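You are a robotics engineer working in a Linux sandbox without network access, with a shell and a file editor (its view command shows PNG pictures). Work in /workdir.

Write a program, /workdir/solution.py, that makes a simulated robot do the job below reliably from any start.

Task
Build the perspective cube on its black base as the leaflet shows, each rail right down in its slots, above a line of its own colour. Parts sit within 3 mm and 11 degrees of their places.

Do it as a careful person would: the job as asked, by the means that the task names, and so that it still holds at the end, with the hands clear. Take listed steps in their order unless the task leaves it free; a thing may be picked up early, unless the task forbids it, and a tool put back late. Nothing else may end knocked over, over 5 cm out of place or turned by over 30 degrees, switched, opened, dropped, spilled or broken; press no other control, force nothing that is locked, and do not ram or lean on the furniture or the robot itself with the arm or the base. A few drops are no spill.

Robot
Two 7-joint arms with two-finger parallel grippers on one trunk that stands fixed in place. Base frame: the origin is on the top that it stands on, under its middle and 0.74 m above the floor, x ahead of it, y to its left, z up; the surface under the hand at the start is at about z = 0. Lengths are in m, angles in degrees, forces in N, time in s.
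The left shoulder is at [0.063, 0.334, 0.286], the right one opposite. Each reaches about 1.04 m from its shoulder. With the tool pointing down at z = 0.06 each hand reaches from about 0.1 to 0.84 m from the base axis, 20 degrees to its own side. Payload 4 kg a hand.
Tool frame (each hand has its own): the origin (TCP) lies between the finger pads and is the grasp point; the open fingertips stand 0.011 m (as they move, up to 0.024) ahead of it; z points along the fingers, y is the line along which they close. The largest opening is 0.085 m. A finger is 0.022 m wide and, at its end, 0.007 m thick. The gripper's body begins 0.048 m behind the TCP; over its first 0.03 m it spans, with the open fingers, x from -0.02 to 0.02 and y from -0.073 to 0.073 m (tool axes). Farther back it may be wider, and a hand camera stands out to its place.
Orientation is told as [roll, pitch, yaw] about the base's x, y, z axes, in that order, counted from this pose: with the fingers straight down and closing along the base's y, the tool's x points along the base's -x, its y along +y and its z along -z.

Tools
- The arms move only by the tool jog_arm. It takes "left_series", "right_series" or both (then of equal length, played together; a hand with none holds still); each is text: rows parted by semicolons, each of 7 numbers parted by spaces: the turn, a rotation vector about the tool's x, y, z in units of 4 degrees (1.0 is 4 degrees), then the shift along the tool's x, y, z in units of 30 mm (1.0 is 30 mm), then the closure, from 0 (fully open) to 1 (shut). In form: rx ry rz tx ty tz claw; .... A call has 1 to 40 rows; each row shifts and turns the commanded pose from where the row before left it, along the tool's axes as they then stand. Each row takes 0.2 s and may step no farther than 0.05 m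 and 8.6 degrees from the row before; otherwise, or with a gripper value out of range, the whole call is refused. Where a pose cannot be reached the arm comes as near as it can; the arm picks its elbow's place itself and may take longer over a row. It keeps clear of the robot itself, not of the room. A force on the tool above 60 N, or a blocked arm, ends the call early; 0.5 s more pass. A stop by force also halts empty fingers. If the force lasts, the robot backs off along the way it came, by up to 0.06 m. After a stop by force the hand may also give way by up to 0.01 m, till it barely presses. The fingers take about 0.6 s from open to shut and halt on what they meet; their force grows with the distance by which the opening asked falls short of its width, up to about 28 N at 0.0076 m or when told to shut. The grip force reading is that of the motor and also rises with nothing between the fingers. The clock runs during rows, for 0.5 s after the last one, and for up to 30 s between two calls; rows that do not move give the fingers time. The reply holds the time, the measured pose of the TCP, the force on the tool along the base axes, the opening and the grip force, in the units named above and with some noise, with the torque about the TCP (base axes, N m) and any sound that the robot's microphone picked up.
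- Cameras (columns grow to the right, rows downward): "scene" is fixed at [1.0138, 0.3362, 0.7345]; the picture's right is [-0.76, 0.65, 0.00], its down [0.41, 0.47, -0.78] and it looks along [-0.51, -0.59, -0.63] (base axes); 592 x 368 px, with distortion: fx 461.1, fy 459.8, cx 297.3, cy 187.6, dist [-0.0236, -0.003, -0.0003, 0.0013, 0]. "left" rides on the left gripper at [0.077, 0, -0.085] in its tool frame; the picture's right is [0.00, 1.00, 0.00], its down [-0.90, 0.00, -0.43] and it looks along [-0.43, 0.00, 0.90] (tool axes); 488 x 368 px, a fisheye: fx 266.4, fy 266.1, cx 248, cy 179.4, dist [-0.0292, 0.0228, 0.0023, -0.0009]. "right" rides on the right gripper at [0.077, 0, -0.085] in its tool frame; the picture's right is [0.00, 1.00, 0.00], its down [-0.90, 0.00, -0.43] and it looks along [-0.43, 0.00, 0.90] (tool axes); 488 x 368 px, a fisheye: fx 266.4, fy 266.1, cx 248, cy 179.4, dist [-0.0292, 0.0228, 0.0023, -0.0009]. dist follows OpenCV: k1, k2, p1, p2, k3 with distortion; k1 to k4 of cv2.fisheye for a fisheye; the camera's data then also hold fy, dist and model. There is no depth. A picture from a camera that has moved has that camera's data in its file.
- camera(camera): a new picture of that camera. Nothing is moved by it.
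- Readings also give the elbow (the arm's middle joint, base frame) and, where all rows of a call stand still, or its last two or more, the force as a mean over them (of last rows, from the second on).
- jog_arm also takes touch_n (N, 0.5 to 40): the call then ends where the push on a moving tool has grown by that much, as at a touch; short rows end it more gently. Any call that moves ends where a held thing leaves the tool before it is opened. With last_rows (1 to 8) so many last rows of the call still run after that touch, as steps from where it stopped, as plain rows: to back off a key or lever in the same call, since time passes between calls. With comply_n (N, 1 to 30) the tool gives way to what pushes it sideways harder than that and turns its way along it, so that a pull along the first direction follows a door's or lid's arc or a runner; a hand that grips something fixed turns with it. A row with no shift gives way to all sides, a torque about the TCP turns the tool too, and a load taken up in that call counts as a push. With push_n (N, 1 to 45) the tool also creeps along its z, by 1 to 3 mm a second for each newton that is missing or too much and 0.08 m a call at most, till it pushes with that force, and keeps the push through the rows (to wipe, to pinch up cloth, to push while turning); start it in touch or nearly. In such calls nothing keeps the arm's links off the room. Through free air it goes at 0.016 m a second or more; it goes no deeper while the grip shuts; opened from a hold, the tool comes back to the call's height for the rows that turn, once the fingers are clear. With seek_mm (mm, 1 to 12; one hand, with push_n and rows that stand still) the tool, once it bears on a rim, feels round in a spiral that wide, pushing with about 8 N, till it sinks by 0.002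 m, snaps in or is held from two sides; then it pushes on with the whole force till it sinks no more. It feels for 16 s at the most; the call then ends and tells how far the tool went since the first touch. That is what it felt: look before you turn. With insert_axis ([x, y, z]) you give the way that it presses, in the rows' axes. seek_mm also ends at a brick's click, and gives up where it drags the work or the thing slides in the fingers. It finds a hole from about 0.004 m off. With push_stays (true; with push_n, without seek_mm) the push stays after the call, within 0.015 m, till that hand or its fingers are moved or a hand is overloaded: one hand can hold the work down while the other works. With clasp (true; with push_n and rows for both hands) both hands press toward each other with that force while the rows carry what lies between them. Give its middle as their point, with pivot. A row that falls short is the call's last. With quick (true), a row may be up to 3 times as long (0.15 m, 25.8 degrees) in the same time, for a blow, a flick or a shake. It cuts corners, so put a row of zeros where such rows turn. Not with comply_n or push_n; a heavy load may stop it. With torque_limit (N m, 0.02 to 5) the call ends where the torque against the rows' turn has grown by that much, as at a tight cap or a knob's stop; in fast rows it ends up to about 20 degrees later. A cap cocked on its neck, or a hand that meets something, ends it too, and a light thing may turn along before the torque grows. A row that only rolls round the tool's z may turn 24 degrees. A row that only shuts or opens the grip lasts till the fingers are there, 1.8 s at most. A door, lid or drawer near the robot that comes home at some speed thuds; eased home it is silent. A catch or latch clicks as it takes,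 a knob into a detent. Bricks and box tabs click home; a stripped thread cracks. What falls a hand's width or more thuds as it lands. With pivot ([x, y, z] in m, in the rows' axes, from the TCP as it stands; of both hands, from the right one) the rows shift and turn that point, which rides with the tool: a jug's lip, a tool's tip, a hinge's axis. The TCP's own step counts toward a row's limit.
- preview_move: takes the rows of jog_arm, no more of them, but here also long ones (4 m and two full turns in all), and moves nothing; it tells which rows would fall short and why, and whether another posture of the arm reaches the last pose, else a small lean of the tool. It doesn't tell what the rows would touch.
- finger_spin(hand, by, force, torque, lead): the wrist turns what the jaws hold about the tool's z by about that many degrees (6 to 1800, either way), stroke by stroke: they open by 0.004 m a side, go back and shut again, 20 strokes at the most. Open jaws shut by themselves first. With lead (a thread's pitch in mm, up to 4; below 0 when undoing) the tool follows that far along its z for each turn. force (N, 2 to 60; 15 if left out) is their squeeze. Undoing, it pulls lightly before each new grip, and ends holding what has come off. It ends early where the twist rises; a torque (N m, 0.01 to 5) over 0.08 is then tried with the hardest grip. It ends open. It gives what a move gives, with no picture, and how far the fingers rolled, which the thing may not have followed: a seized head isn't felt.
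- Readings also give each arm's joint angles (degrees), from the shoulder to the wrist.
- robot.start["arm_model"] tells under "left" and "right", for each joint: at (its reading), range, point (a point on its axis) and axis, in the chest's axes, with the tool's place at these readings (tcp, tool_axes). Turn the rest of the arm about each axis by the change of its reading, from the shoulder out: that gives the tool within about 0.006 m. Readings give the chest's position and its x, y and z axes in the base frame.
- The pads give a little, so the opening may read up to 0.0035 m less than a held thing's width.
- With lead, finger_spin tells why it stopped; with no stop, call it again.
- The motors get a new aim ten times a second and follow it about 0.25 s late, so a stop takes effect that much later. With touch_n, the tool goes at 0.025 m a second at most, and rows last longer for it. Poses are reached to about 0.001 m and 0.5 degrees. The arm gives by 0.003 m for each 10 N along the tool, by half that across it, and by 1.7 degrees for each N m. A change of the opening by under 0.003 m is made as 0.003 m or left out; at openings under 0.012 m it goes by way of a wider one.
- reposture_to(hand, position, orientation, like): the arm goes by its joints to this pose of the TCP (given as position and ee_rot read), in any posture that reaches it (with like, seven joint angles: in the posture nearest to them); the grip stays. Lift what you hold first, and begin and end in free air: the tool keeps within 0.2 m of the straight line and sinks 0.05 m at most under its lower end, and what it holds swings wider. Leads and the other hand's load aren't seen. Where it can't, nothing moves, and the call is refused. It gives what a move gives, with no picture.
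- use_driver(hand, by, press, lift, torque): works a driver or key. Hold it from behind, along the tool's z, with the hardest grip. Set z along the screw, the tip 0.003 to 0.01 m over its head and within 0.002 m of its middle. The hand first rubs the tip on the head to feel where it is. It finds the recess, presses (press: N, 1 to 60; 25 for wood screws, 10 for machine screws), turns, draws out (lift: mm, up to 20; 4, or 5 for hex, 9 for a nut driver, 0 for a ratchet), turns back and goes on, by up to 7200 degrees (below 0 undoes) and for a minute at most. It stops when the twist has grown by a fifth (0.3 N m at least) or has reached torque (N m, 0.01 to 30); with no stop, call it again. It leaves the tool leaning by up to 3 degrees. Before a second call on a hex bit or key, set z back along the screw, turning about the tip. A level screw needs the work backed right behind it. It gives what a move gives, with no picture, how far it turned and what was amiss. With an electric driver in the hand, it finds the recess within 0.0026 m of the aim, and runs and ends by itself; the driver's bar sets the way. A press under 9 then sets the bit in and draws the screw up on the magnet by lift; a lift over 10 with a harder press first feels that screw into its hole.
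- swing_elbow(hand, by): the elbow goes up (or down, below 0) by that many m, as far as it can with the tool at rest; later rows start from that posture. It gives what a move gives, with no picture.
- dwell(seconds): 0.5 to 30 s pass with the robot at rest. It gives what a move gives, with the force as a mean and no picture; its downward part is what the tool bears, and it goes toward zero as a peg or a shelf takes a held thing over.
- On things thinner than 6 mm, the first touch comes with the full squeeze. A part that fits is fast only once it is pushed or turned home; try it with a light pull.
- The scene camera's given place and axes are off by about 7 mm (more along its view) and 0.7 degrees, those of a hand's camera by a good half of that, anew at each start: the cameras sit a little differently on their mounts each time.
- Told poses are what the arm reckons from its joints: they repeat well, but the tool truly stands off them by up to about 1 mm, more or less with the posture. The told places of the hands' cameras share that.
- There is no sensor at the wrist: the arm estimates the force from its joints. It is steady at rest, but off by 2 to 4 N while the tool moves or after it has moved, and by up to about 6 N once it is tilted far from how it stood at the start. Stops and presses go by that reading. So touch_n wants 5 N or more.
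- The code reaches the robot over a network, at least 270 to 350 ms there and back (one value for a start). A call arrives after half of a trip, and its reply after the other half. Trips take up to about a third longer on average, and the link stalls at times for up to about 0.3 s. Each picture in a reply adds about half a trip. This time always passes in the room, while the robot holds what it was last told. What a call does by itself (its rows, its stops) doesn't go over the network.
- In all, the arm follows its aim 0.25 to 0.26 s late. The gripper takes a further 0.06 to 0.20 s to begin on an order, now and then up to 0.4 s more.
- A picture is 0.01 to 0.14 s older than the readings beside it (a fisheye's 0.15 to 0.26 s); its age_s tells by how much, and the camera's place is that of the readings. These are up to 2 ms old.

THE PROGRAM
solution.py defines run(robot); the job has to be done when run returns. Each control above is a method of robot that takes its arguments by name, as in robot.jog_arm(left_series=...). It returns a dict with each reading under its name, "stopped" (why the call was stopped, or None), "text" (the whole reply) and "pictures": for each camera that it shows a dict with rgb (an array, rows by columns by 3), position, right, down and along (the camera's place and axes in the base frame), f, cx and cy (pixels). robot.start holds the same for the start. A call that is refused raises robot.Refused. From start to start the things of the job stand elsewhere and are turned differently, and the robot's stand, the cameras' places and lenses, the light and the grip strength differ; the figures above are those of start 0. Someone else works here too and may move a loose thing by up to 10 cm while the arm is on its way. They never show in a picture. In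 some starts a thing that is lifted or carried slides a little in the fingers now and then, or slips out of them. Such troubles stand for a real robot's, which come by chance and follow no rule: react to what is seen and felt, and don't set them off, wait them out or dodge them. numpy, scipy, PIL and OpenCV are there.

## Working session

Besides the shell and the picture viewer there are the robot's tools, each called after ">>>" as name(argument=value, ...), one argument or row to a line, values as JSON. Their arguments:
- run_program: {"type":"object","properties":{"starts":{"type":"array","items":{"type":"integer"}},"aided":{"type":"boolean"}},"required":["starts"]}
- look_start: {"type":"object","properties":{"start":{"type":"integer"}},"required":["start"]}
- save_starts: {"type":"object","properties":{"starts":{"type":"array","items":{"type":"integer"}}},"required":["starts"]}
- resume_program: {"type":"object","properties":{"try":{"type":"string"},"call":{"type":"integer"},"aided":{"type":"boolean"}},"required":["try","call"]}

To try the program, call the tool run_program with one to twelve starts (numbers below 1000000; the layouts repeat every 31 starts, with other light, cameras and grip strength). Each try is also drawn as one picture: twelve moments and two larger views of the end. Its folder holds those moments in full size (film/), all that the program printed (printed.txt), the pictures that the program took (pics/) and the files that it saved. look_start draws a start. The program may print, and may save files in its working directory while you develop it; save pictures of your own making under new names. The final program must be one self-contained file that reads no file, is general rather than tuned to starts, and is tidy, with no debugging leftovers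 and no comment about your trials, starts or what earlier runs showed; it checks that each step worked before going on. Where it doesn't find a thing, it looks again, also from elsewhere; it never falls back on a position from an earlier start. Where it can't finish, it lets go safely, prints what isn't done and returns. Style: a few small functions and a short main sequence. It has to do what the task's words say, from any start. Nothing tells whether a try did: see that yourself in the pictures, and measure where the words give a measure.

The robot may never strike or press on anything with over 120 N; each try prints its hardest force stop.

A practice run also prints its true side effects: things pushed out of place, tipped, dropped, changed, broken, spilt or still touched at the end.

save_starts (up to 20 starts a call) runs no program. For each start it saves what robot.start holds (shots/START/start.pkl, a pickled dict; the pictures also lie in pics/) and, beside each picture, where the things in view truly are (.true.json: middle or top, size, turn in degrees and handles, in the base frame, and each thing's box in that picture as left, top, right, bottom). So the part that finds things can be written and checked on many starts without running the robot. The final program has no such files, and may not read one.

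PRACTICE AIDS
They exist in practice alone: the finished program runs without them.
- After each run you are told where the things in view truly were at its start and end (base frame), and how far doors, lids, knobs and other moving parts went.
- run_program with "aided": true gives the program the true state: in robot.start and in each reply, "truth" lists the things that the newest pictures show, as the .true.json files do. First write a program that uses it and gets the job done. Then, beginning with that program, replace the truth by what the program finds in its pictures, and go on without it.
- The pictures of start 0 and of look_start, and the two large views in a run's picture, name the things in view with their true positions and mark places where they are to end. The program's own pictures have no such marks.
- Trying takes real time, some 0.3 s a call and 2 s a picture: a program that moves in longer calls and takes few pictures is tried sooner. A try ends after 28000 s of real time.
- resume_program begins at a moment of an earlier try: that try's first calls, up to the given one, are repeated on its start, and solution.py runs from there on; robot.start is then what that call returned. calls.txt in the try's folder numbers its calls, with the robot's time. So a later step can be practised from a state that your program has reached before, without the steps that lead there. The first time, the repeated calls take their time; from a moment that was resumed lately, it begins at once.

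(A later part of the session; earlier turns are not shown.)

View /workdir/v/a.png

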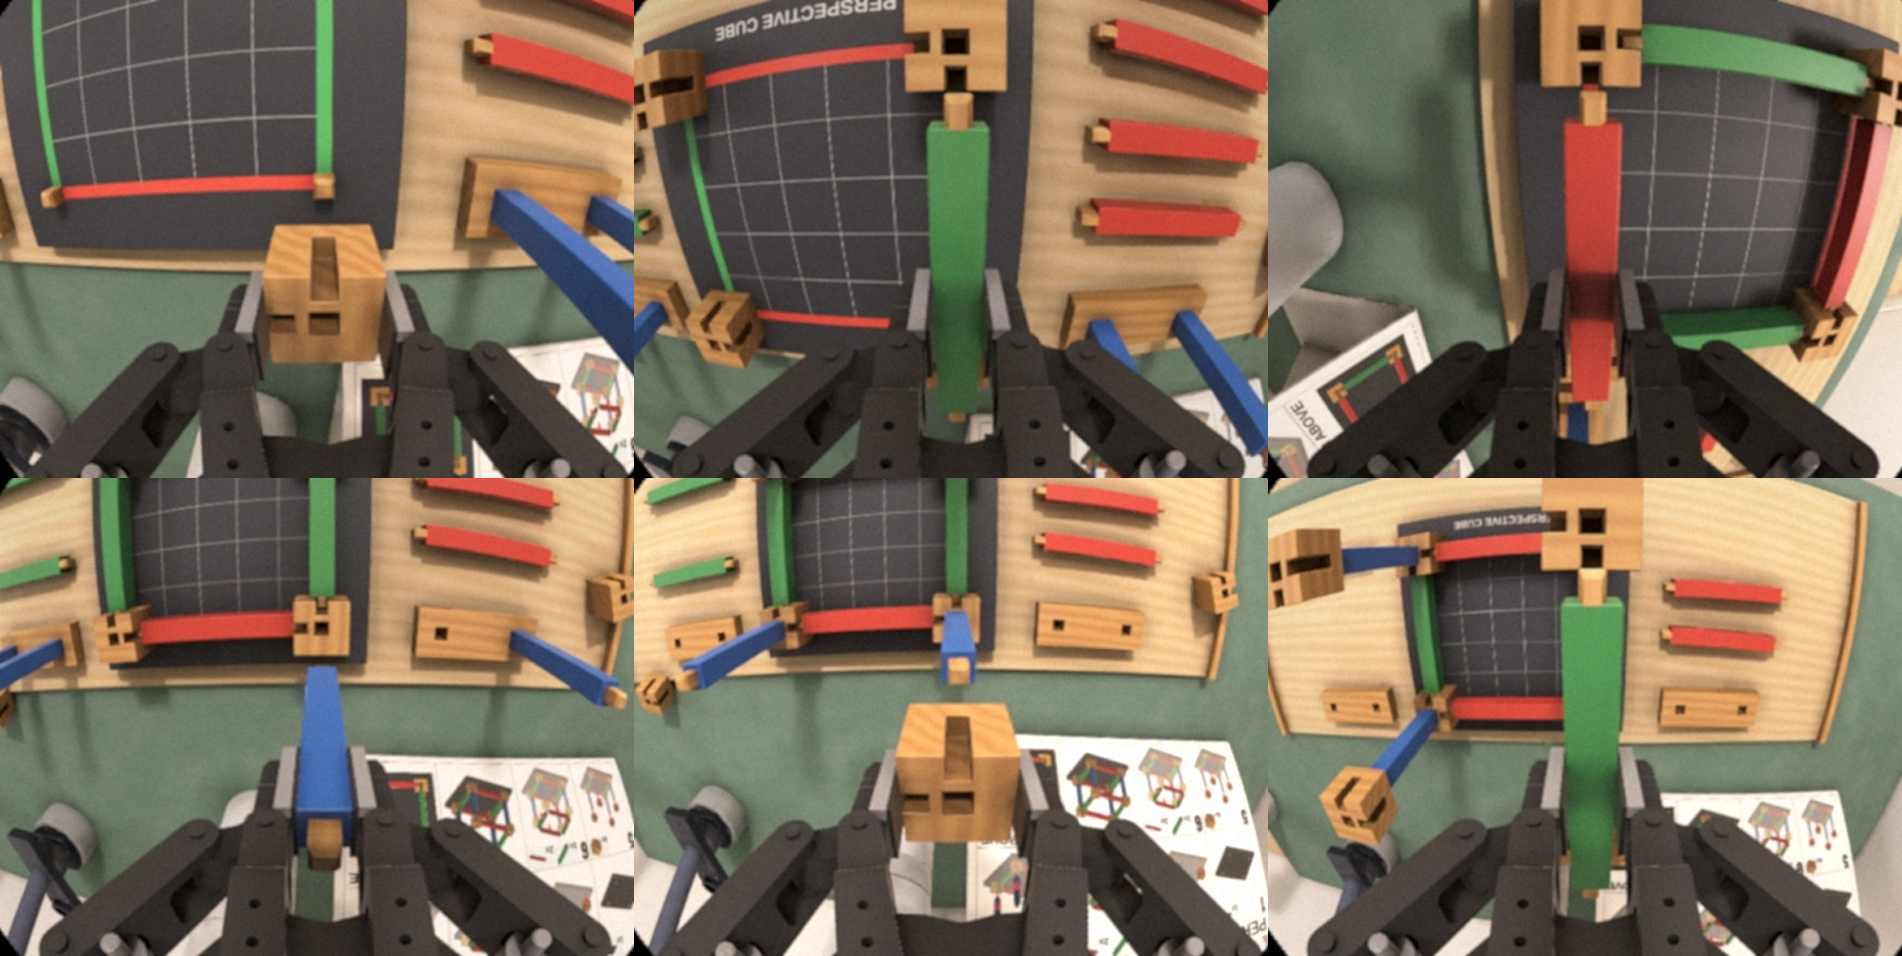

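```bash
cd /workdir && cat build.sh && wc -l src/*.py && cat src/00*.py 2>/dev/null; cat src/10_geom.py src/15_shapes.py src/20_hand.py
```

```text
#!/bin/bash
# build.sh [final]
cd /workdir
if [ "$1" = final ]; then cat src/[0-8]*.py | grep -v '#DBG' > solution.py; else cat src/*.py > solution.py; fi
python3 -m py_compile solution.py && wc -l solution.py
   77 src/10_geom.py
   75 src/15_shapes.py
   77 src/20_hand.py
   97 src/30_view.py
   83 src/40_fit.py
  121 src/50_find.py
  103 src/60_bench.py
  213 src/70_job.py
   11 src/80_main.py
   62 src/90_debug.py
  919 total
"""Builds the perspective cube with the right arm, guided by that arm's hand camera.

Poses are 4 x 4 matrices in the base frame; lengths are in m and angles in degrees.
"""
from dataclasses import dataclass
from functools import cached_property
from itertools import combinations, product

import cv2
import numpy as np
from scipy import ndimage
from scipy.spatial.transform import Rotation

MM = 0.001
inv = np.linalg.inv
norm = np.linalg.norm


class Setback(Exception):
    """A step did not work; the caller may look again and retry."""


# ---------------------------------------------------------------- poses

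def unit(vectors):
    return vectors / np.maximum(norm(vectors, axis=-1, keepdims=True), 1e-12)


def shift(x=0.0, y=0.0, z=0.0):
    pose = np.eye(4)
    pose[:3, 3] = x, y, z
    return pose


def turn(x=0.0, y=0.0, z=0.0):
    """The turn by a rotation vector."""
    pose = np.eye(4)
    pose[:3, :3] = cv2.Rodrigues(np.radians([x, y, z]))[0]
    return pose


def twist(six):
    return shift(*six[:3]) @ turn(*six[3:])


def rotvec(pose):
    return Rotation.from_matrix(pose[:3, :3]).as_rotvec(degrees=True)


def apply(pose, points):
    return np.asarray(points) @ pose[:3, :3].T + pose[:3, 3]


def gap(a, b):
    """Distance and angle between two poses."""
    return norm(a[:3, 3] - b[:3, 3]), norm(rotvec(inv(a) @ b))


def heading(pose):
    """The yaw of a pose, told by its y axis."""
    return np.degrees(np.arctan2(-pose[0, 1], pose[1, 1]))


def angle(cosine):
    return np.degrees(np.arccos(np.clip(cosine, -1, 1)))


def level(pose, within=6):
    """The pose set exactly level, if one of its axes is that near to the vertical."""
    axis = pose[:3, np.abs(pose[2, :3]).argmax()]
    axis = axis * np.sign(axis[2])
    if angle(axis[2]) > within:
        return pose
    return shift(*pose[:3, 3]) @ turn(*np.degrees(np.cross(axis, (0, 0, 1)))) @ shift(*-pose[:3, 3]) @ pose


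DOWN = turn(y=180)


# ---------------------------------------------------------------- shapes (sizes in mm)

def box(x, y, z):
    """Two opposite corners of a box. Each size is a range, or a half size about the middle."""
    return MM * np.array([(-s, s) if np.isscalar(s) else sorted(s) for s in (x, y, z)]).T


def box_edges(corners):
    pairs = combinations(sorted(set(product(*corners.T))), 2)
    return [np.array(pair) for pair in pairs if np.count_nonzero(np.subtract(*pair)) == 1]


def chain(*points):
    return [MM * np.array(pair) for pair in zip(points, points[1:])]


def distances(points, pose, boxes):
    """How far each point is from the nearest of the boxes at a pose."""
    local, boxes = apply(inv(pose), points).T, np.array(boxes)[..., None]
    return norm(np.maximum(np.maximum(boxes[:, 0] - local, local - boxes[:, 1]), 0), axis=1).min(axis=0)


class Shape:
    """Boxes that fill a thing, a cloud of points in them, and points along its edges."""

    def __init__(self, boxes, edges, spacing):
        self.boxes, self.half = boxes, np.abs(boxes).max(axis=(0, 1))
        self.cloud = np.vstack([list(product(*(np.linspace(a, b, 2 + int((b - a) / (9 * MM))) for a, b in c.T)))
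                                for c in boxes])
        runs = [np.linspace(a, b, 2 + max(2, int(norm(b - a) / (spacing * MM)))) for a, b in edges]
        self.points = np.vstack([run[1:-1] for run in runs])
        self.directions = np.vstack([[unit(run[1] - run[0])] * (len(run) - 2) for run in runs])


def block_shape(h=19.7, hole=5.5, slot=4.5, back=9.8, floor=-8):
    """A cube with a hole above and below, and open slots toward its x and its y."""
    side = chain((-h, -h, h), (h, -h, h), (h, -slot, h), (back, -slot, h), (back, slot, h), (h, slot, h), (h, h, h))
    side += chain((h, -slot, h), (h, -slot, floor), (h, slot, floor), (h, slot, h))
    edges = [e for e in box_edges(box(h, h, h)) if e[0, 2] < 0] + side + [e[:, [1, 0, 2]] for e in side]
    edges += box_edges(box(hole, hole, (h, h))) + box_edges(box(hole, hole, (-h, -h)))
    return Shape([box(h, h, h)], edges, spacing=2)


def bar_shape(body, *ends):
    return Shape([body, *ends], [e for corners in (body, *ends) for e in box_edges(corners)], spacing=2.5)


def base_shape(h=125, line=3.75):
    """The plate, about the middle of its top, with its pegs and its coloured lines."""
    pegs = [box((x - 5, x + 5), (y - 5, y + 5), (0, 12)) for x, y in product((-PITCH, PITCH), repeat=2)]
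    lines = [e for y in (PITCH - line, PITCH + line) for s in (1, -1) for e in chain((-76, s * y, 0), (76, s * y, 0))]
    return Shape([box(h, h, (-17, 0))] + pegs, lines + [e[:, [1, 0, 2]] for e in lines], spacing=3)


def fingertip(opening):
    """How far the fingertips stand ahead of the tool's origin; they swing on links."""
    return np.sqrt(0.057 ** 2 - (opening / 2 - 0.006) ** 2) - 0.0327


def finger_boxes(opening):
    """Fingers and palm in the tool's frame."""
    y, tip = opening / 2 / MM, fingertip(opening) / MM
    finger = [(11, 8, tip - 14, tip), (11, 15, tip - 38, tip - 14), (20, 31, -48, tip - 38)]
    return [box(x, (s * y, s * (y + thick)), (a, b)) for x, thick, a, b in finger for s in (1, -1)] + [box(20, 73, (-110, -48))]


PITCH = 85
WRIST_BOXES = [box((-60, 38), 38, (-125, -66)), box((38, 93), 16, (-112, -79)),
               box((38, 88), 48, (-165, -112)), box(45, 45, (-350, -112))]
RAIL = bar_shape(box(64, 8.65, 8.65), box((64, 74), 4, 7), box((-74, -64), 4, 7))
POST = bar_shape(box(8.75, 8.75, 65), box(5, 5, (65, 77.5)), box(5, 5, (-77.5, -65)))
SHAPES = {"base": base_shape(), "block": block_shape(), "red": RAIL, "green": RAIL, "blue": POST,
          "leaflet": bar_shape(box(2, 215, 150))}


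# ---------------------------------------------------------------- the arm

class Hand:
    """One arm. It moves in arcs about its shoulder, so the wrist never winds up."""

    OPEN = 0.0853

    def __init__(self, robot, side):
        self.robot, self.side, self.opening = robot, side, self.OPEN
        model = robot.start["arm_model"][side]
        joints = np.vstack([model["point"][1::2], model["tcp"]]) + robot.start["chest position"]
        self.shoulder, self.links = joints[0], norm(np.diff(joints, axis=0), axis=1)
        self.read(robot.start)

    def read(self, reply):
        self.pose = shift(*reply[self.side + "_position"])
        self.pose[:3, :3] = Rotation.from_euler("xyz", reply[self.side + "_ee_rot"], degrees=True).as_matrix()
        self.pose = self.pose @ DOWN
        self.width, self.stopped = reply[self.side + "_width"], reply["stopped"]
        self.reply = reply  #DBG

    def margin(self, pose):
        """By how many degrees the joints stay inside a safe range at a pose, with the elbow up."""
        upper, fore, hand = self.links
        reach = apply(pose, (0, 0, -hand)) - self.shoulder
        span, along = norm(reach), unit(reach)
        bend = angle((span ** 2 - upper ** 2 - fore ** 2) / (2 * upper * fore))
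        left, rise = unit(np.cross((0, 0, 1), along)), np.radians(angle((span ** 2 + fore ** 2 - upper ** 2) / (2 * span * fore)))
        forearm = np.cos(rise) * along - np.sin(rise) * np.cross(along, left)
        hinge, flex = unit(np.cross(forearm, pose[:3, 2])), angle(forearm @ pose[:3, 2])
        return min(bend - 24, 2 * (142 - bend), flex - 10, 110 - flex, 100 - angle(hinge @ left), angle(hinge @ pose[:3, 1]) - 25)

    def to_polar(self, pose):
        """Bearing and distance from the shoulder, height, wrist turn (0 to 360) and tilt."""
        x, y = pose[:2, 3] - self.shoulder[:2]
        bearing, yaw = np.degrees(np.arctan2(y, x)), heading(pose)
        return np.r_[bearing, np.hypot(x, y), pose[2, 3], (yaw - bearing) % 360, rotvec(turn(z=-yaw) @ pose @ DOWN)]

    def from_polar(self, bearing, distance, height, wrist=180.0, *tilt):
        return (shift(*self.shoulder[:2], height) @ turn(z=bearing) @ shift(distance)
                @ turn(z=wrist) @ turn(*tilt) @ DOWN)

    def path(self, start, end, pace=1.0):
        """Poses from start to end, one for each row; they slow down toward the end."""
        a, b = self.to_polar(start), self.to_polar(end)
        b[3] += 360 * round((a[3] - b[3]) / 360) * (gap(start, end)[1] < 20)
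        coarse = [self.from_polar(*(a + s * (b - a))) for s in np.linspace(0, 1, 9)]
        rows = 8 * max(max(d / 0.045, t / 8) for d, t in map(gap, coarse, coarse[1:])) / pace
        left = [r for r in np.r_[0, 0.12, 0.5 + np.arange(rows)] if r < rows - 0.05 or r == 0]
        return [self.from_polar(*(b + r / max(rows, 1e-6) * (a - b))) for r in left[::-1]]

    def play(self, poses, **options):
        steps, claw = [inv(a) @ b for a, b in zip([self.pose] + poses, poses)], 1 - self.opening / self.OPEN
        rows = [" ".join("%.5f" % v for v in (*rotvec(s) / 4, *s[:3, 3] / 0.03, claw)) for s in steps]
        for first in range(0, len(rows), 40):
            self.read(self.robot.jog_arm(**{self.side + "_series": ";".join(rows[first:first + 40])}, **options))
            if self.stopped:
                break
        note("jog", len(rows), options, "off", apply(inv(poses[-1]), self.pose[:3, 3]) / MM, rotvec(inv(poses[-1]) @ self.pose), "w %.1f" % (self.width / MM), "F", self.reply[self.side + "_contact_force"], "J", np.round(self.reply[self.side + "_joint angles"]).astype(int), self.stopped)  #DBG

    def move(self, *goals, pace=1.0):
        """Moves through free air, comes to rest and checks that it got there."""
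        self.play([p for a, b in zip((self.pose,) + goals, goals) for p in self.path(a, b, pace)] + [goals[-1]] * 2)
        distance, turned = gap(self.pose, goals[-1])
        if distance > 6 * MM or turned > 3:
            raise Setback("the arm did not get there (%s)" % self.stopped)

    def feel(self, goal, force):
        """Moves slowly toward a pose until it meets that force; returns how far it fell short."""
        self.play(self.path(self.pose, goal, pace=0.08), touch_n=force)
        return gap(self.pose, goal)[0]

    def set_opening(self, opening):
        self.opening = opening
        self.play([self.pose] * 3)
```

```bash
cd /workdir && cat src/30_view.py src/40_fit.py
```

```text
# ---------------------------------------------------------------- pictures

def camera_pose(picture):
    pose = shift(*picture["position"])
    pose[:3, :3] = Rotation.from_matrix(np.array([picture[k] for k in ("right", "down", "along")]).T).as_matrix()
    return pose


def hidden(points, eye, pose, boxes):
    """Which points the boxes at a pose hide from an eye."""
    points, eye, boxes = apply(inv(pose), points).T, apply(inv(pose), eye)[:, None], np.array(boxes)[..., None]
    with np.errstate(divide="ignore", invalid="ignore"):
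        a, b = (boxes[:, 0] + 0.3 * MM - points) / (eye - points), (boxes[:, 1] - 0.3 * MM - points) / (eye - points)
    enter, leave = np.minimum(a, b).max(axis=1), np.maximum(a, b).min(axis=1)
    return ((leave > np.maximum(enter, 0)) & (enter < 1)).any(axis=0)


def sample(image, pixels):
    """The picture's values at an array of pixel places, rows by columns by 2."""
    return cv2.remap(image, pixels.astype(np.float32), None, cv2.INTER_LINEAR, borderMode=cv2.BORDER_REPLICATE)


class View:
    """A picture of the hand camera, with the pose that the tool had."""

    def __init__(self, picture, tool, mount, opening):
        self.lens, self.tool, self.mount, self.fingers = picture, tool, mount, finger_boxes(opening)
        self.rgb = cv2.GaussianBlur(picture["rgb"].astype(np.float32), (0, 0), 0.5)
        grey = self.rgb.mean(axis=2, keepdims=True)
        self.image = (grey + 2 * (self.rgb - grey)) / np.percentile(grey, 75)

    @property
    def camera(self):
        return self.tool @ self.mount

    def project(self, points):
        """The pixels of points given in the camera's frame."""
        radius = np.maximum(norm(points[..., :2], axis=-1), 1e-9)
        theta = np.arctan2(radius, points[..., 2])
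        scale = theta * np.polyval([*self.lens["dist"][::-1], 1], theta ** 2) / radius
        return points[..., :2] * scale[..., None] * (self.lens["f"], self.lens["fy"]) + (self.lens["cx"], self.lens["cy"])

    def sees(self, points, parts=()):
        """Which points (base frame) lie in the picture and behind neither the fingers nor the parts."""
        size = np.array(self.rgb.shape[1::-1])
        off = self.project(apply(inv(self.camera), points)) - size / 2
        seen = (np.abs(off) < size / 2 - 6).all(axis=1) & (norm(off, axis=1) < 0.9 * norm(size / 2))
        for pose, boxes in [(self.tool, self.fingers)] + [(part.pose, part.shape.boxes) for part in parts]:
            seen[seen] = ~hidden(points[seen], self.camera[:3, 3], pose, boxes)
        return seen

    def in_line(self, part, others):
        """The others that lie near enough to the line of sight to hide some of a part."""
        line = np.linspace(part.centre, self.camera[:3, 3], 20)
        return [other for other in others if other is not part and
                norm(line - other.centre, axis=1).min() < norm(part.shape.half) + norm(other.shape.half)]

    def outline(self, part, others, seen_as):
        """A part's visible edge points, their pixels and the normals there."""
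        visible = self.sees(apply(part.pose, part.shape.points), [part, *self.in_line(part, others)])
        points, directions = part.shape.points[visible], part.shape.directions[visible]
        pixels = self.project(apply(seen_as, points))
        along = self.project(apply(seen_as, points + MM * directions)) - pixels
        return points, pixels, unit(along)[:, ::-1] * (-1, 1)

    def find_edges(self, pixels, normals, reach):
        """The offset of the clearest edge along each normal; NaN where there is none."""
        if not len(pixels):
            return np.zeros(0)
        offsets = np.arange(-reach - 1, reach + 1.01, 0.25)
        profiles = sample(self.image, pixels[:, None] + offsets[:, None] * normals[:, None])
        steps, offsets = norm(profiles[:, 6:] - profiles[:, :-6], axis=2), offsets[3:-3]
        left, middle, right = steps[:, :-2], steps[:, 1:-1], steps[:, 2:]
        peaks = (middle >= left) & (middle > right) & (middle > 0.05)
        best = (peaks * np.sqrt(middle) * (1 - 0.5 * (offsets[1:-1] / reach) ** 2)).argmax(axis=1)
        a, b, c, found = (v[np.arange(len(best)), best] for v in (left, middle, right, peaks))
        return np.where(found, offsets[best + 1] + 0.125 * (c - a) / np.maximum(2 * b - a - c, 1e-9), np.nan)

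    @cached_property
    def edge_maps(self):
        """How clearly an edge runs near each pixel, for eight directions of its normal."""
        dx, dy = (cv2.Sobel(self.image, -1, *order) / 8 for order in ((1, 0), (0, 1)))
        slopes = np.array([norm(np.cos(a) * dx + np.sin(a) * dy, axis=2) for a in np.arange(8) * np.pi / 8])
        maps = np.tanh(np.maximum(slopes - np.roll(slopes, 4, axis=0), 0) / 0.06).astype(np.float32)
        return np.array([cv2.GaussianBlur(m, (0, 0), 0.8) for m in maps])

    @cached_property
    def colours(self):
        """How strongly each pixel shows each colour; for wood, how warm its tone is."""
        red, green, blue = np.log(cv2.GaussianBlur(self.rgb, (0, 0), 0.7) + 8).transpose(2, 0, 1)
        return {"red": np.clip((red - green - 0.4) / 0.3, 0, 1) * (red - green > 1.5 * (green - blue)),
                "green": np.clip((np.minimum(green - red, green - blue) - 0.15) / 0.2, 0, 1),
                "blue": np.clip((blue - (red + green) / 2 - 0.25) / 0.2, 0, 1),
                "wood": (2 * red - green - blue) * (red > green) * (green - blue > np.maximum(0.05, 0.6 * (red - green))),
                "light": np.exp(np.minimum(red, blue))}


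# ---------------------------------------------------------------- fitting shapes to pictures

@dataclass(eq=False)
class Part:
    kind: str
    pose: np.ndarray
    quality: float = 0.0

    @property
    def shape(self):
        return SHAPES[self.kind]

    @property
    def centre(self):
        return self.pose[:3, 3]


def align(part, views, others, seen_as, spread, reaches):
    """Finds unknowns, each within about its spread, that lay a part's edges on those of the views.

    seen_as(unknowns, view) is the part's pose in that camera. Also returns the share of edges that fit."""
    x, spread = np.zeros(len(spread)), np.array(spread)
    for reach in reaches:
        misfits, slopes = [], []
        for view in views:
            points, pixels, normals = view.outline(part, others, seen_as(x, view))
            moved = np.array([view.project(apply(seen_as(x + 0.01 * d, view), points)) for d in np.diag(spread)])
            slopes.append(100 * ((moved - pixels) * normals).sum(axis=2).T)
            misfits.append(view.find_edges(pixels, normals, reach))
        misfit, slope = np.concatenate(misfits), np.vstack(slopes)
        count, found, step = len(misfit), ~np.isnan(misfit), np.zeros(len(x))
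        misfit, slope = misfit[found], slope[found]
        for _ in range(6):
            weighted = slope.T / (1 + ((misfit - slope @ step) / (0.3 * reach)) ** 2)
            step = np.linalg.solve(weighted @ slope + np.eye(len(x)), weighted @ misfit - x / spread)
        x += step * spread
    return x, np.exp(-((misfit - slope @ step) / 0.7) ** 2).sum() / (count + 10)


def refit(part, views, others, spread, about=None, reaches=(4, 2.5, 1.5, 1.5)):
    """The part as the views show it. spread: mm and degrees along the axes of the frame `about`."""
    about = shift(*part.centre) if about is None else about
    others = [other for other in others if other is not part]

    def moved(x):
        return about @ twist(x) @ inv(about) @ part.pose

    x, quality = align(part, views, others, lambda x, view: inv(view.camera) @ moved(x),
                       np.multiply(spread, [MM] * 3 + [1] * 3), reaches)
    return Part(part.kind, moved(x), quality)


def best_guesses(kind, poses, offsets, views, others, count=3):
    """Tries each pose at each offset against the edges of the views; returns the likeliest as parts."""
    guesses = []
    for pose in poses:
        total, seen = np.zeros(len(offsets)), 10
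        for view in views:
            seen_as = inv(view.camera) @ pose
            points, _, normals = (a[::2] for a in view.outline(Part(kind, pose), others, seen_as))
            pixels = view.project(apply(seen_as, points) + (offsets @ view.camera[:3, :3])[:, None])
            u, v = np.clip(np.rint(pixels), 0, np.array(view.rgb.shape[1::-1]) - 1).astype(int).transpose(2, 0, 1)
            direction = np.rint(np.arctan2(normals[:, 1], normals[:, 0]) / np.pi * 8).astype(int) % 8
            total, seen = total + view.edge_maps[direction, v, u].sum(axis=1), seen + len(points)
        guesses.append(Part(kind, shift(*offsets[total.argmax()]) @ pose, total.max() / seen))
    return sorted(guesses, key=lambda guess: -guess.quality)[:count]


def grid(*ranges):
    """All points of a grid; each range is (from, to, step) in mm."""
    return MM * np.array(list(product(*(np.arange(a, b + step / 2, step) for a, b, step in ranges))))


def calibrate(base, views, others=()):
    """Finds how the camera truly sits on the hand, and where the base is, from views of the base."""
    mount = views[0].mount
    x, quality = align(base, views, others,
                       lambda x, view: inv(view.tool @ twist(x[:6]) @ mount) @ base.pose @ twist(x[6:]),
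                       [6 * MM] * 3 + [1] * 3 + [10 * MM, 10 * MM, 0.1 * MM, 0.02, 0.02, 3], (12, 8, 5, 3, 2, 1.5, 1.5))
    mount[:] = twist(x[:6]) @ mount
    base.pose, base.quality = base.pose @ twist(x[6:]), quality
```

```bash
cd /workdir && cat src/50_find.py src/60_bench.py
```

```text
# ---------------------------------------------------------------- finding things

CELL = 3
PLAN = grid((0, 720, CELL), (-900, 330, CELL), (0, 0, 1)).reshape(720 // CELL + 1, -1, 3)
TRAY_TOP, BASE_TOP = 0.009, 0.027


def layer(views, colour, height, share=50):
    """A map of a level plane: how much of a colour each cell shows, as a percentile over the views."""
    cells, maps = (PLAN + (0, 0, height)).reshape(-1, 3), []
    for view in views:
        values = sample(view.colours[colour], view.project(apply(inv(view.camera), cells)).reshape(len(PLAN), -1, 2))
        seen = unit(view.camera[:3, 3] - cells)[:, 2] > 0.62
        seen[seen] = view.sees(cells[seen])
        maps.append(np.where(seen, values.ravel(), np.inf))
    maps = np.sort(maps, axis=0)
    rank = np.maximum(np.isfinite(maps).sum(axis=0) - 1, 0) * share // 100
    return np.nan_to_num(maps[rank, np.arange(len(cells))], posinf=0).reshape(PLAN.shape[:2]).astype(np.float32)


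def footprint(yaw, *rectangles):
    """A filter that averages a map over rectangles (x range, y range in mm) turned by a yaw."""
    size = int(np.abs(rectangles).max() * 1.42 / CELL)
    cells = apply(turn(z=-yaw), grid(*[(-size * CELL, size * CELL, CELL)] * 2, (0, 0, 1)))[:, :2] / MM
    inside = np.any([((cells >= low) & (cells <= high)).all(axis=1) for low, high in map(np.transpose, rectangles)], axis=0)
    return (inside / inside.sum()).reshape(2 * size + 1, -1).astype(np.float32)


def peaks(scores, yaws, least, apart):
    """Level poses at the local maxima of one score map for each yaw, the highest first."""
    best = np.max(scores, axis=0)
    best = best + 0.01 * ndimage.gaussian_filter(best, 3)
    cells = np.argwhere((best == ndimage.maximum_filter(best, 2 * (apart // CELL) + 1)) & (best > least))
    return [shift(*PLAN[i, j]) @ turn(z=yaws[np.argmax([score[i, j] for score in scores])])
            for i, j in sorted(cells, key=lambda cell: -best[tuple(cell)])]


def find_base(views):
    """The base, turned so that its green lines run along its x."""
    yaws, along, sides = range(-90, 90, 3), (-75, 75), [(-PITCH - 6, -PITCH + 6), (PITCH - 6, PITCH + 6)]
    red, green = (layer(views, colour, BASE_TOP, 100) for colour in ("red", "green"))
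    scores = [np.min([cv2.filter2D(green, -1, footprint(yaw, (along, side))) for side in sides]
                     + [cv2.filter2D(red, -1, footprint(yaw, (side, along))) for side in sides], axis=0) for yaw in yaws]
    found = peaks(scores, yaws, 0.25, 100)
    return Part("base", shift(z=BASE_TOP) @ found[0]) if found else None


def nearest_views(views, point, count=4):
    views = [view for view in views if view.sees(point[None])[0]]
    return sorted(views, key=lambda view: norm((view.camera[:3, 3] - point) * (1, 1, 0.5)))[:count]


def wood_map(views, height):
    """Where the wood is warmer in tone than the tray's: blocks, racks and rims."""
    tone = layer(views, "wood", height)
    return np.clip((tone - np.median(tone[tone > 0.2])) / 0.45, 0, 1)


def candidates(kind, views):
    """Rough places for parts of a kind: each as a spot, ways to lie there, and offsets to try."""
    if kind == "block":
        wood, offsets = wood_map(views, 0.038), grid((-12, 12, 2), (-12, 12, 2), (-9, 5, 4.5))
        score = cv2.filter2D(wood, -1, footprint(0, [(-13, 13)] * 2)) - 0.5 * ndimage.uniform_filter(wood, 31)
        spots, yaws = peaks([score], [0], 0.2, 12), [turn(z=yaw) for yaw in range(0, 360, 10)]
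        tilted = [turn(x=x, y=y) @ yaw for x, y in ((0, 18), (0, -18), (18, 0), (-18, 0)) for yaw in yaws]
        tumbled = [yaw @ turn(x=x, y=y) for x, y in ((0, 90), (0, -90), (90, 0), (-90, 0), (0, 180)) for yaw in yaws]
        return [(shift(z=0.029) @ spot, ways, offsets) for ways, count in ((yaws, 24), (tilted, 14), (tumbled, 14)) for spot in spots[:count]]
    level, yaws = layer(views, kind, 0.022), range(0, 180, 4)
    scores = [cv2.filter2D(level, -1, footprint(yaw, [(-64, 64), (-8, 8)])) for yaw in yaws]
    rolls = [turn(y=90)] if kind == "blue" else [turn(), turn(x=90)]
    places = [(shift(z=0.018) @ spot, [turn(z=yaw) @ roll for yaw in (-2, 0, 2) for roll in rolls],
               grid((-6, 6, 2), (-6, 6, 2), (-9, 18, 4.5))) for spot in peaks(scores, yaws, 0.6, 12)]
    if kind == "blue":
        score = ndimage.uniform_filter(np.min([layer(views, kind, z) for z in (0.06, 0.09, 0.12)], axis=0), 4)
        places += [(shift(z=0.092) @ spot, [turn(z=yaw) for yaw in range(0, 90, 15)],
                    grid((-6, 6, 2), (-6, 6, 2), (-18, 18, 3))) for spot in peaks([score], [0], 0.25, 18)]
    return places


def overlap(a, b):
    """Whether two parts would fill much of the same space."""
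    return a.kind != "base" and (np.abs(apply(inv(a.pose) @ b.pose, b.shape.cloud)) < a.shape.half).all(axis=1).mean() > 0.2


def find_parts(kind, views, known, wanted):
    """Up to so many parts of a kind that the views show, other than those known."""
    sure, likely = [], []
    for spot, ways, offsets in candidates(kind, views):
        near = nearest_views(views, spot[:3, 3])
        if len(sure) >= wanted or not near or any(overlap(part, Part(kind, spot @ ways[0])) for part in known + sure):
            continue
        guesses = best_guesses(kind, [spot @ way for way in ways], offsets, near[:3], known + sure)
        fits = [refit(guess, near, known + sure, (4, 4, 4, 8, 8, 8), reaches=(3, 2, 2, 1.5, 1.5)) for guess in guesses]
        part = max(fits, key=lambda fit: fit.quality)
        if part.quality > 0.48 and not any(overlap(other, part) for other in known + sure):
            (sure if part.quality > 0.58 else likely).append(part)
    for part in sorted(likely, key=lambda fit: -fit.quality):
        if len(sure) < wanted and not any(overlap(other, part) for other in sure):
            sure.append(part)
    return sure


def find_leaflet(views, base):
    """The leaflet leans back from a foot that shows as a long bright edge behind the base."""
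    light, yaws = layer(views, "light", 0) * (PLAN[..., 0] < base.centre[0] + 0.05), range(-45, 46, 3)
    light /= np.median(light[light > 0])
    scores = [(cv2.filter2D(light, -1, footprint(yaw, [(-12, 0), (-210, 210)]))
               - cv2.filter2D(light, -1, footprint(yaw, [(0, 12), (-210, 210)]))) * (PLAN[..., 0] < base.centre[0])
              for yaw in yaws]
    return [Part("leaflet", foot @ turn(y=-31) @ shift(z=0.15)) for foot in peaks(scores, yaws, 0.3, 200)[:1]]


def find_clutter(views, parts):
    """Points on the low wooden things that stand in the way: the racks and the tray's rims."""
    low = ndimage.binary_opening(wood_map(views, BASE_TOP - 0.003) > 0.6, np.ones((3, 3)))
    points = PLAN[::2, ::2][low[::2, ::2]] + (0, 0, BASE_TOP)
    for part in parts:
        points = points[distances(points, part.pose, part.shape.boxes) > (0.016 if part.kind == "block" else 0.007)]
    return points


# ---------------------------------------------------------------- the bench: what is where, and safe moves

STOCK = {"blue": 4, "red": 4, "green": 4, "block": 8}


class Bench:
    """What the robot knows of the work, and the looks and moves that depend on it."""

    def __init__(self, robot):
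        self.robot, self.hand = robot, Hand(robot, "right")
        self.told_mount = inv(self.hand.pose) @ camera_pose(robot.start["pictures"]["right"])
        self.mount = self.told_mount.copy()
        self.base, self.loose, self.built, self.leaflet, self.clutter = None, [], [], [], np.zeros((0, 3))
        self.held, self.in_hand = None, None

    @property
    def parts(self):
        return [self.base] + self.built + self.loose + self.leaflet

    def look(self):
        picture = self.robot.camera(camera="right")["pictures"]["right"]
        self.hand.pose = camera_pose(picture) @ inv(self.told_mount)
        keep(self, picture)  #DBG
        return View(picture, self.hand.pose, self.mount, self.hand.width)

    def look_from(self, poses):
        views = []
        for pose in poses:
            self.hand.move(pose)
            views.append(self.look())
        return views

    def obstacles(self, *but):
        return np.vstack([self.clutter] + [apply(p.pose, p.shape.cloud) for p in self.parts if p not in but])

    def room(self, pose, opening, cloud):
        """The distance from the hand at a pose, and from what it holds, to a cloud of points."""
        near = cloud[distances(cloud, pose, [box(130, 110, (-350, 190))]) == 0]
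        gaps = [distances(near, pose, finger_boxes(opening) + WRIST_BOXES)]
        if self.held:
            gaps.append(distances(near, pose @ self.in_hand, self.held.shape.boxes))
        lowest = min(apply(pose, list(product(*corners.T)))[:, 2].min() for corners in WRIST_BOXES)
        return min(np.min(gaps, initial=0.05), lowest - TRAY_TOP)

    def raised(self, pose, height):
        """The pose at another height, moved in or out as far as the arm's reach asks."""
        bearing, distance, _, *wrist = self.hand.to_polar(pose)
        poses = [self.hand.from_polar(bearing, distance + out, height, *wrist)
                 for step in np.arange(0, 0.2, 0.01) for out in (-step, step)]
        return next((p for p in poses if self.hand.margin(p) > 0), poses[0])

    def route(self, start, goal):
        """Way points up, across and down, at the lowest height that keeps clear of everything."""
        hand, cloud = self.hand, self.obstacles()
        opening = max(hand.opening, hand.width)
        up, down = (min(0.012, 0.7 * self.room(pose, opening, cloud)) for pose in (start, goal))
        for height in np.arange(max(start[2, 3], goal[2, 3]), 0.48, 0.015):
            first, second = self.raised(start, height), self.raised(goal, height)
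            if all(hand.margin(pose) > -4 and self.room(pose, opening, cloud) >= least
                   for a, b, least in ((first, second, 0.02), (start, first, up), (second, goal, down))
                   for pose in hand.path(a, b, pace=0.4)):
                return first, second, goal
        raise Setback("there is no clear way")

    def travel(self, goal):
        self.hand.move(*self.route(self.hand.pose, goal))


def overview(hand, height):
    """Tool poses from which the camera covers all that the arm can reach."""
    return ([hand.from_polar(bearing, 0.35, height) for bearing in (-64, -32, 0, 32, 64)]
            + [hand.from_polar(bearing, 0.51, height, 180, 0, 8, 0) for bearing in (56, 32, 6, -20, -44)])


def take_stock(bench, views):
    """Finds the loose parts and what stands about them."""
    bench.loose, bench.leaflet = [], find_leaflet(views, bench.base)
    for kind, count in STOCK.items():
        bench.loose += find_parts(kind, views, bench.parts, count - sum(part.kind == kind for part in bench.built))
    for part in bench.loose:
        part.pose = level(part.pose)
        note("found", show(part))  #DBG
    bench.clutter = find_clutter(views, bench.parts)


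def survey(bench):
    """Finds the base, calibrates the camera on it, and finds the parts."""
    hand, views = bench.hand, []
    for height in (0.32, 0.36):
        views += bench.look_from(overview(hand, height))
        bench.base = find_base(views)
        if bench.base:
            break
    else:
        raise Setback("the base was not found")
    calibrate(bench.base, views)
    close = [shift(*bench.base.centre[:2], z) @ turn(z=yaw) @ turn(y=pitch) @ DOWN @ shift(-0.025)
             for yaw, pitch, z in ((60, 0, 0.3), (130, -18, 0.15), (180, -8, 0.1), (230, -18, 0.15), (300, 0, 0.22))]
    calibrate(bench.base, views + bench.look_from(close))
    note("base", show(bench.base), "mount", (bench.mount - bench.told_mount)[:3, 3] / MM)  #DBG
    take_stock(bench, views)
```

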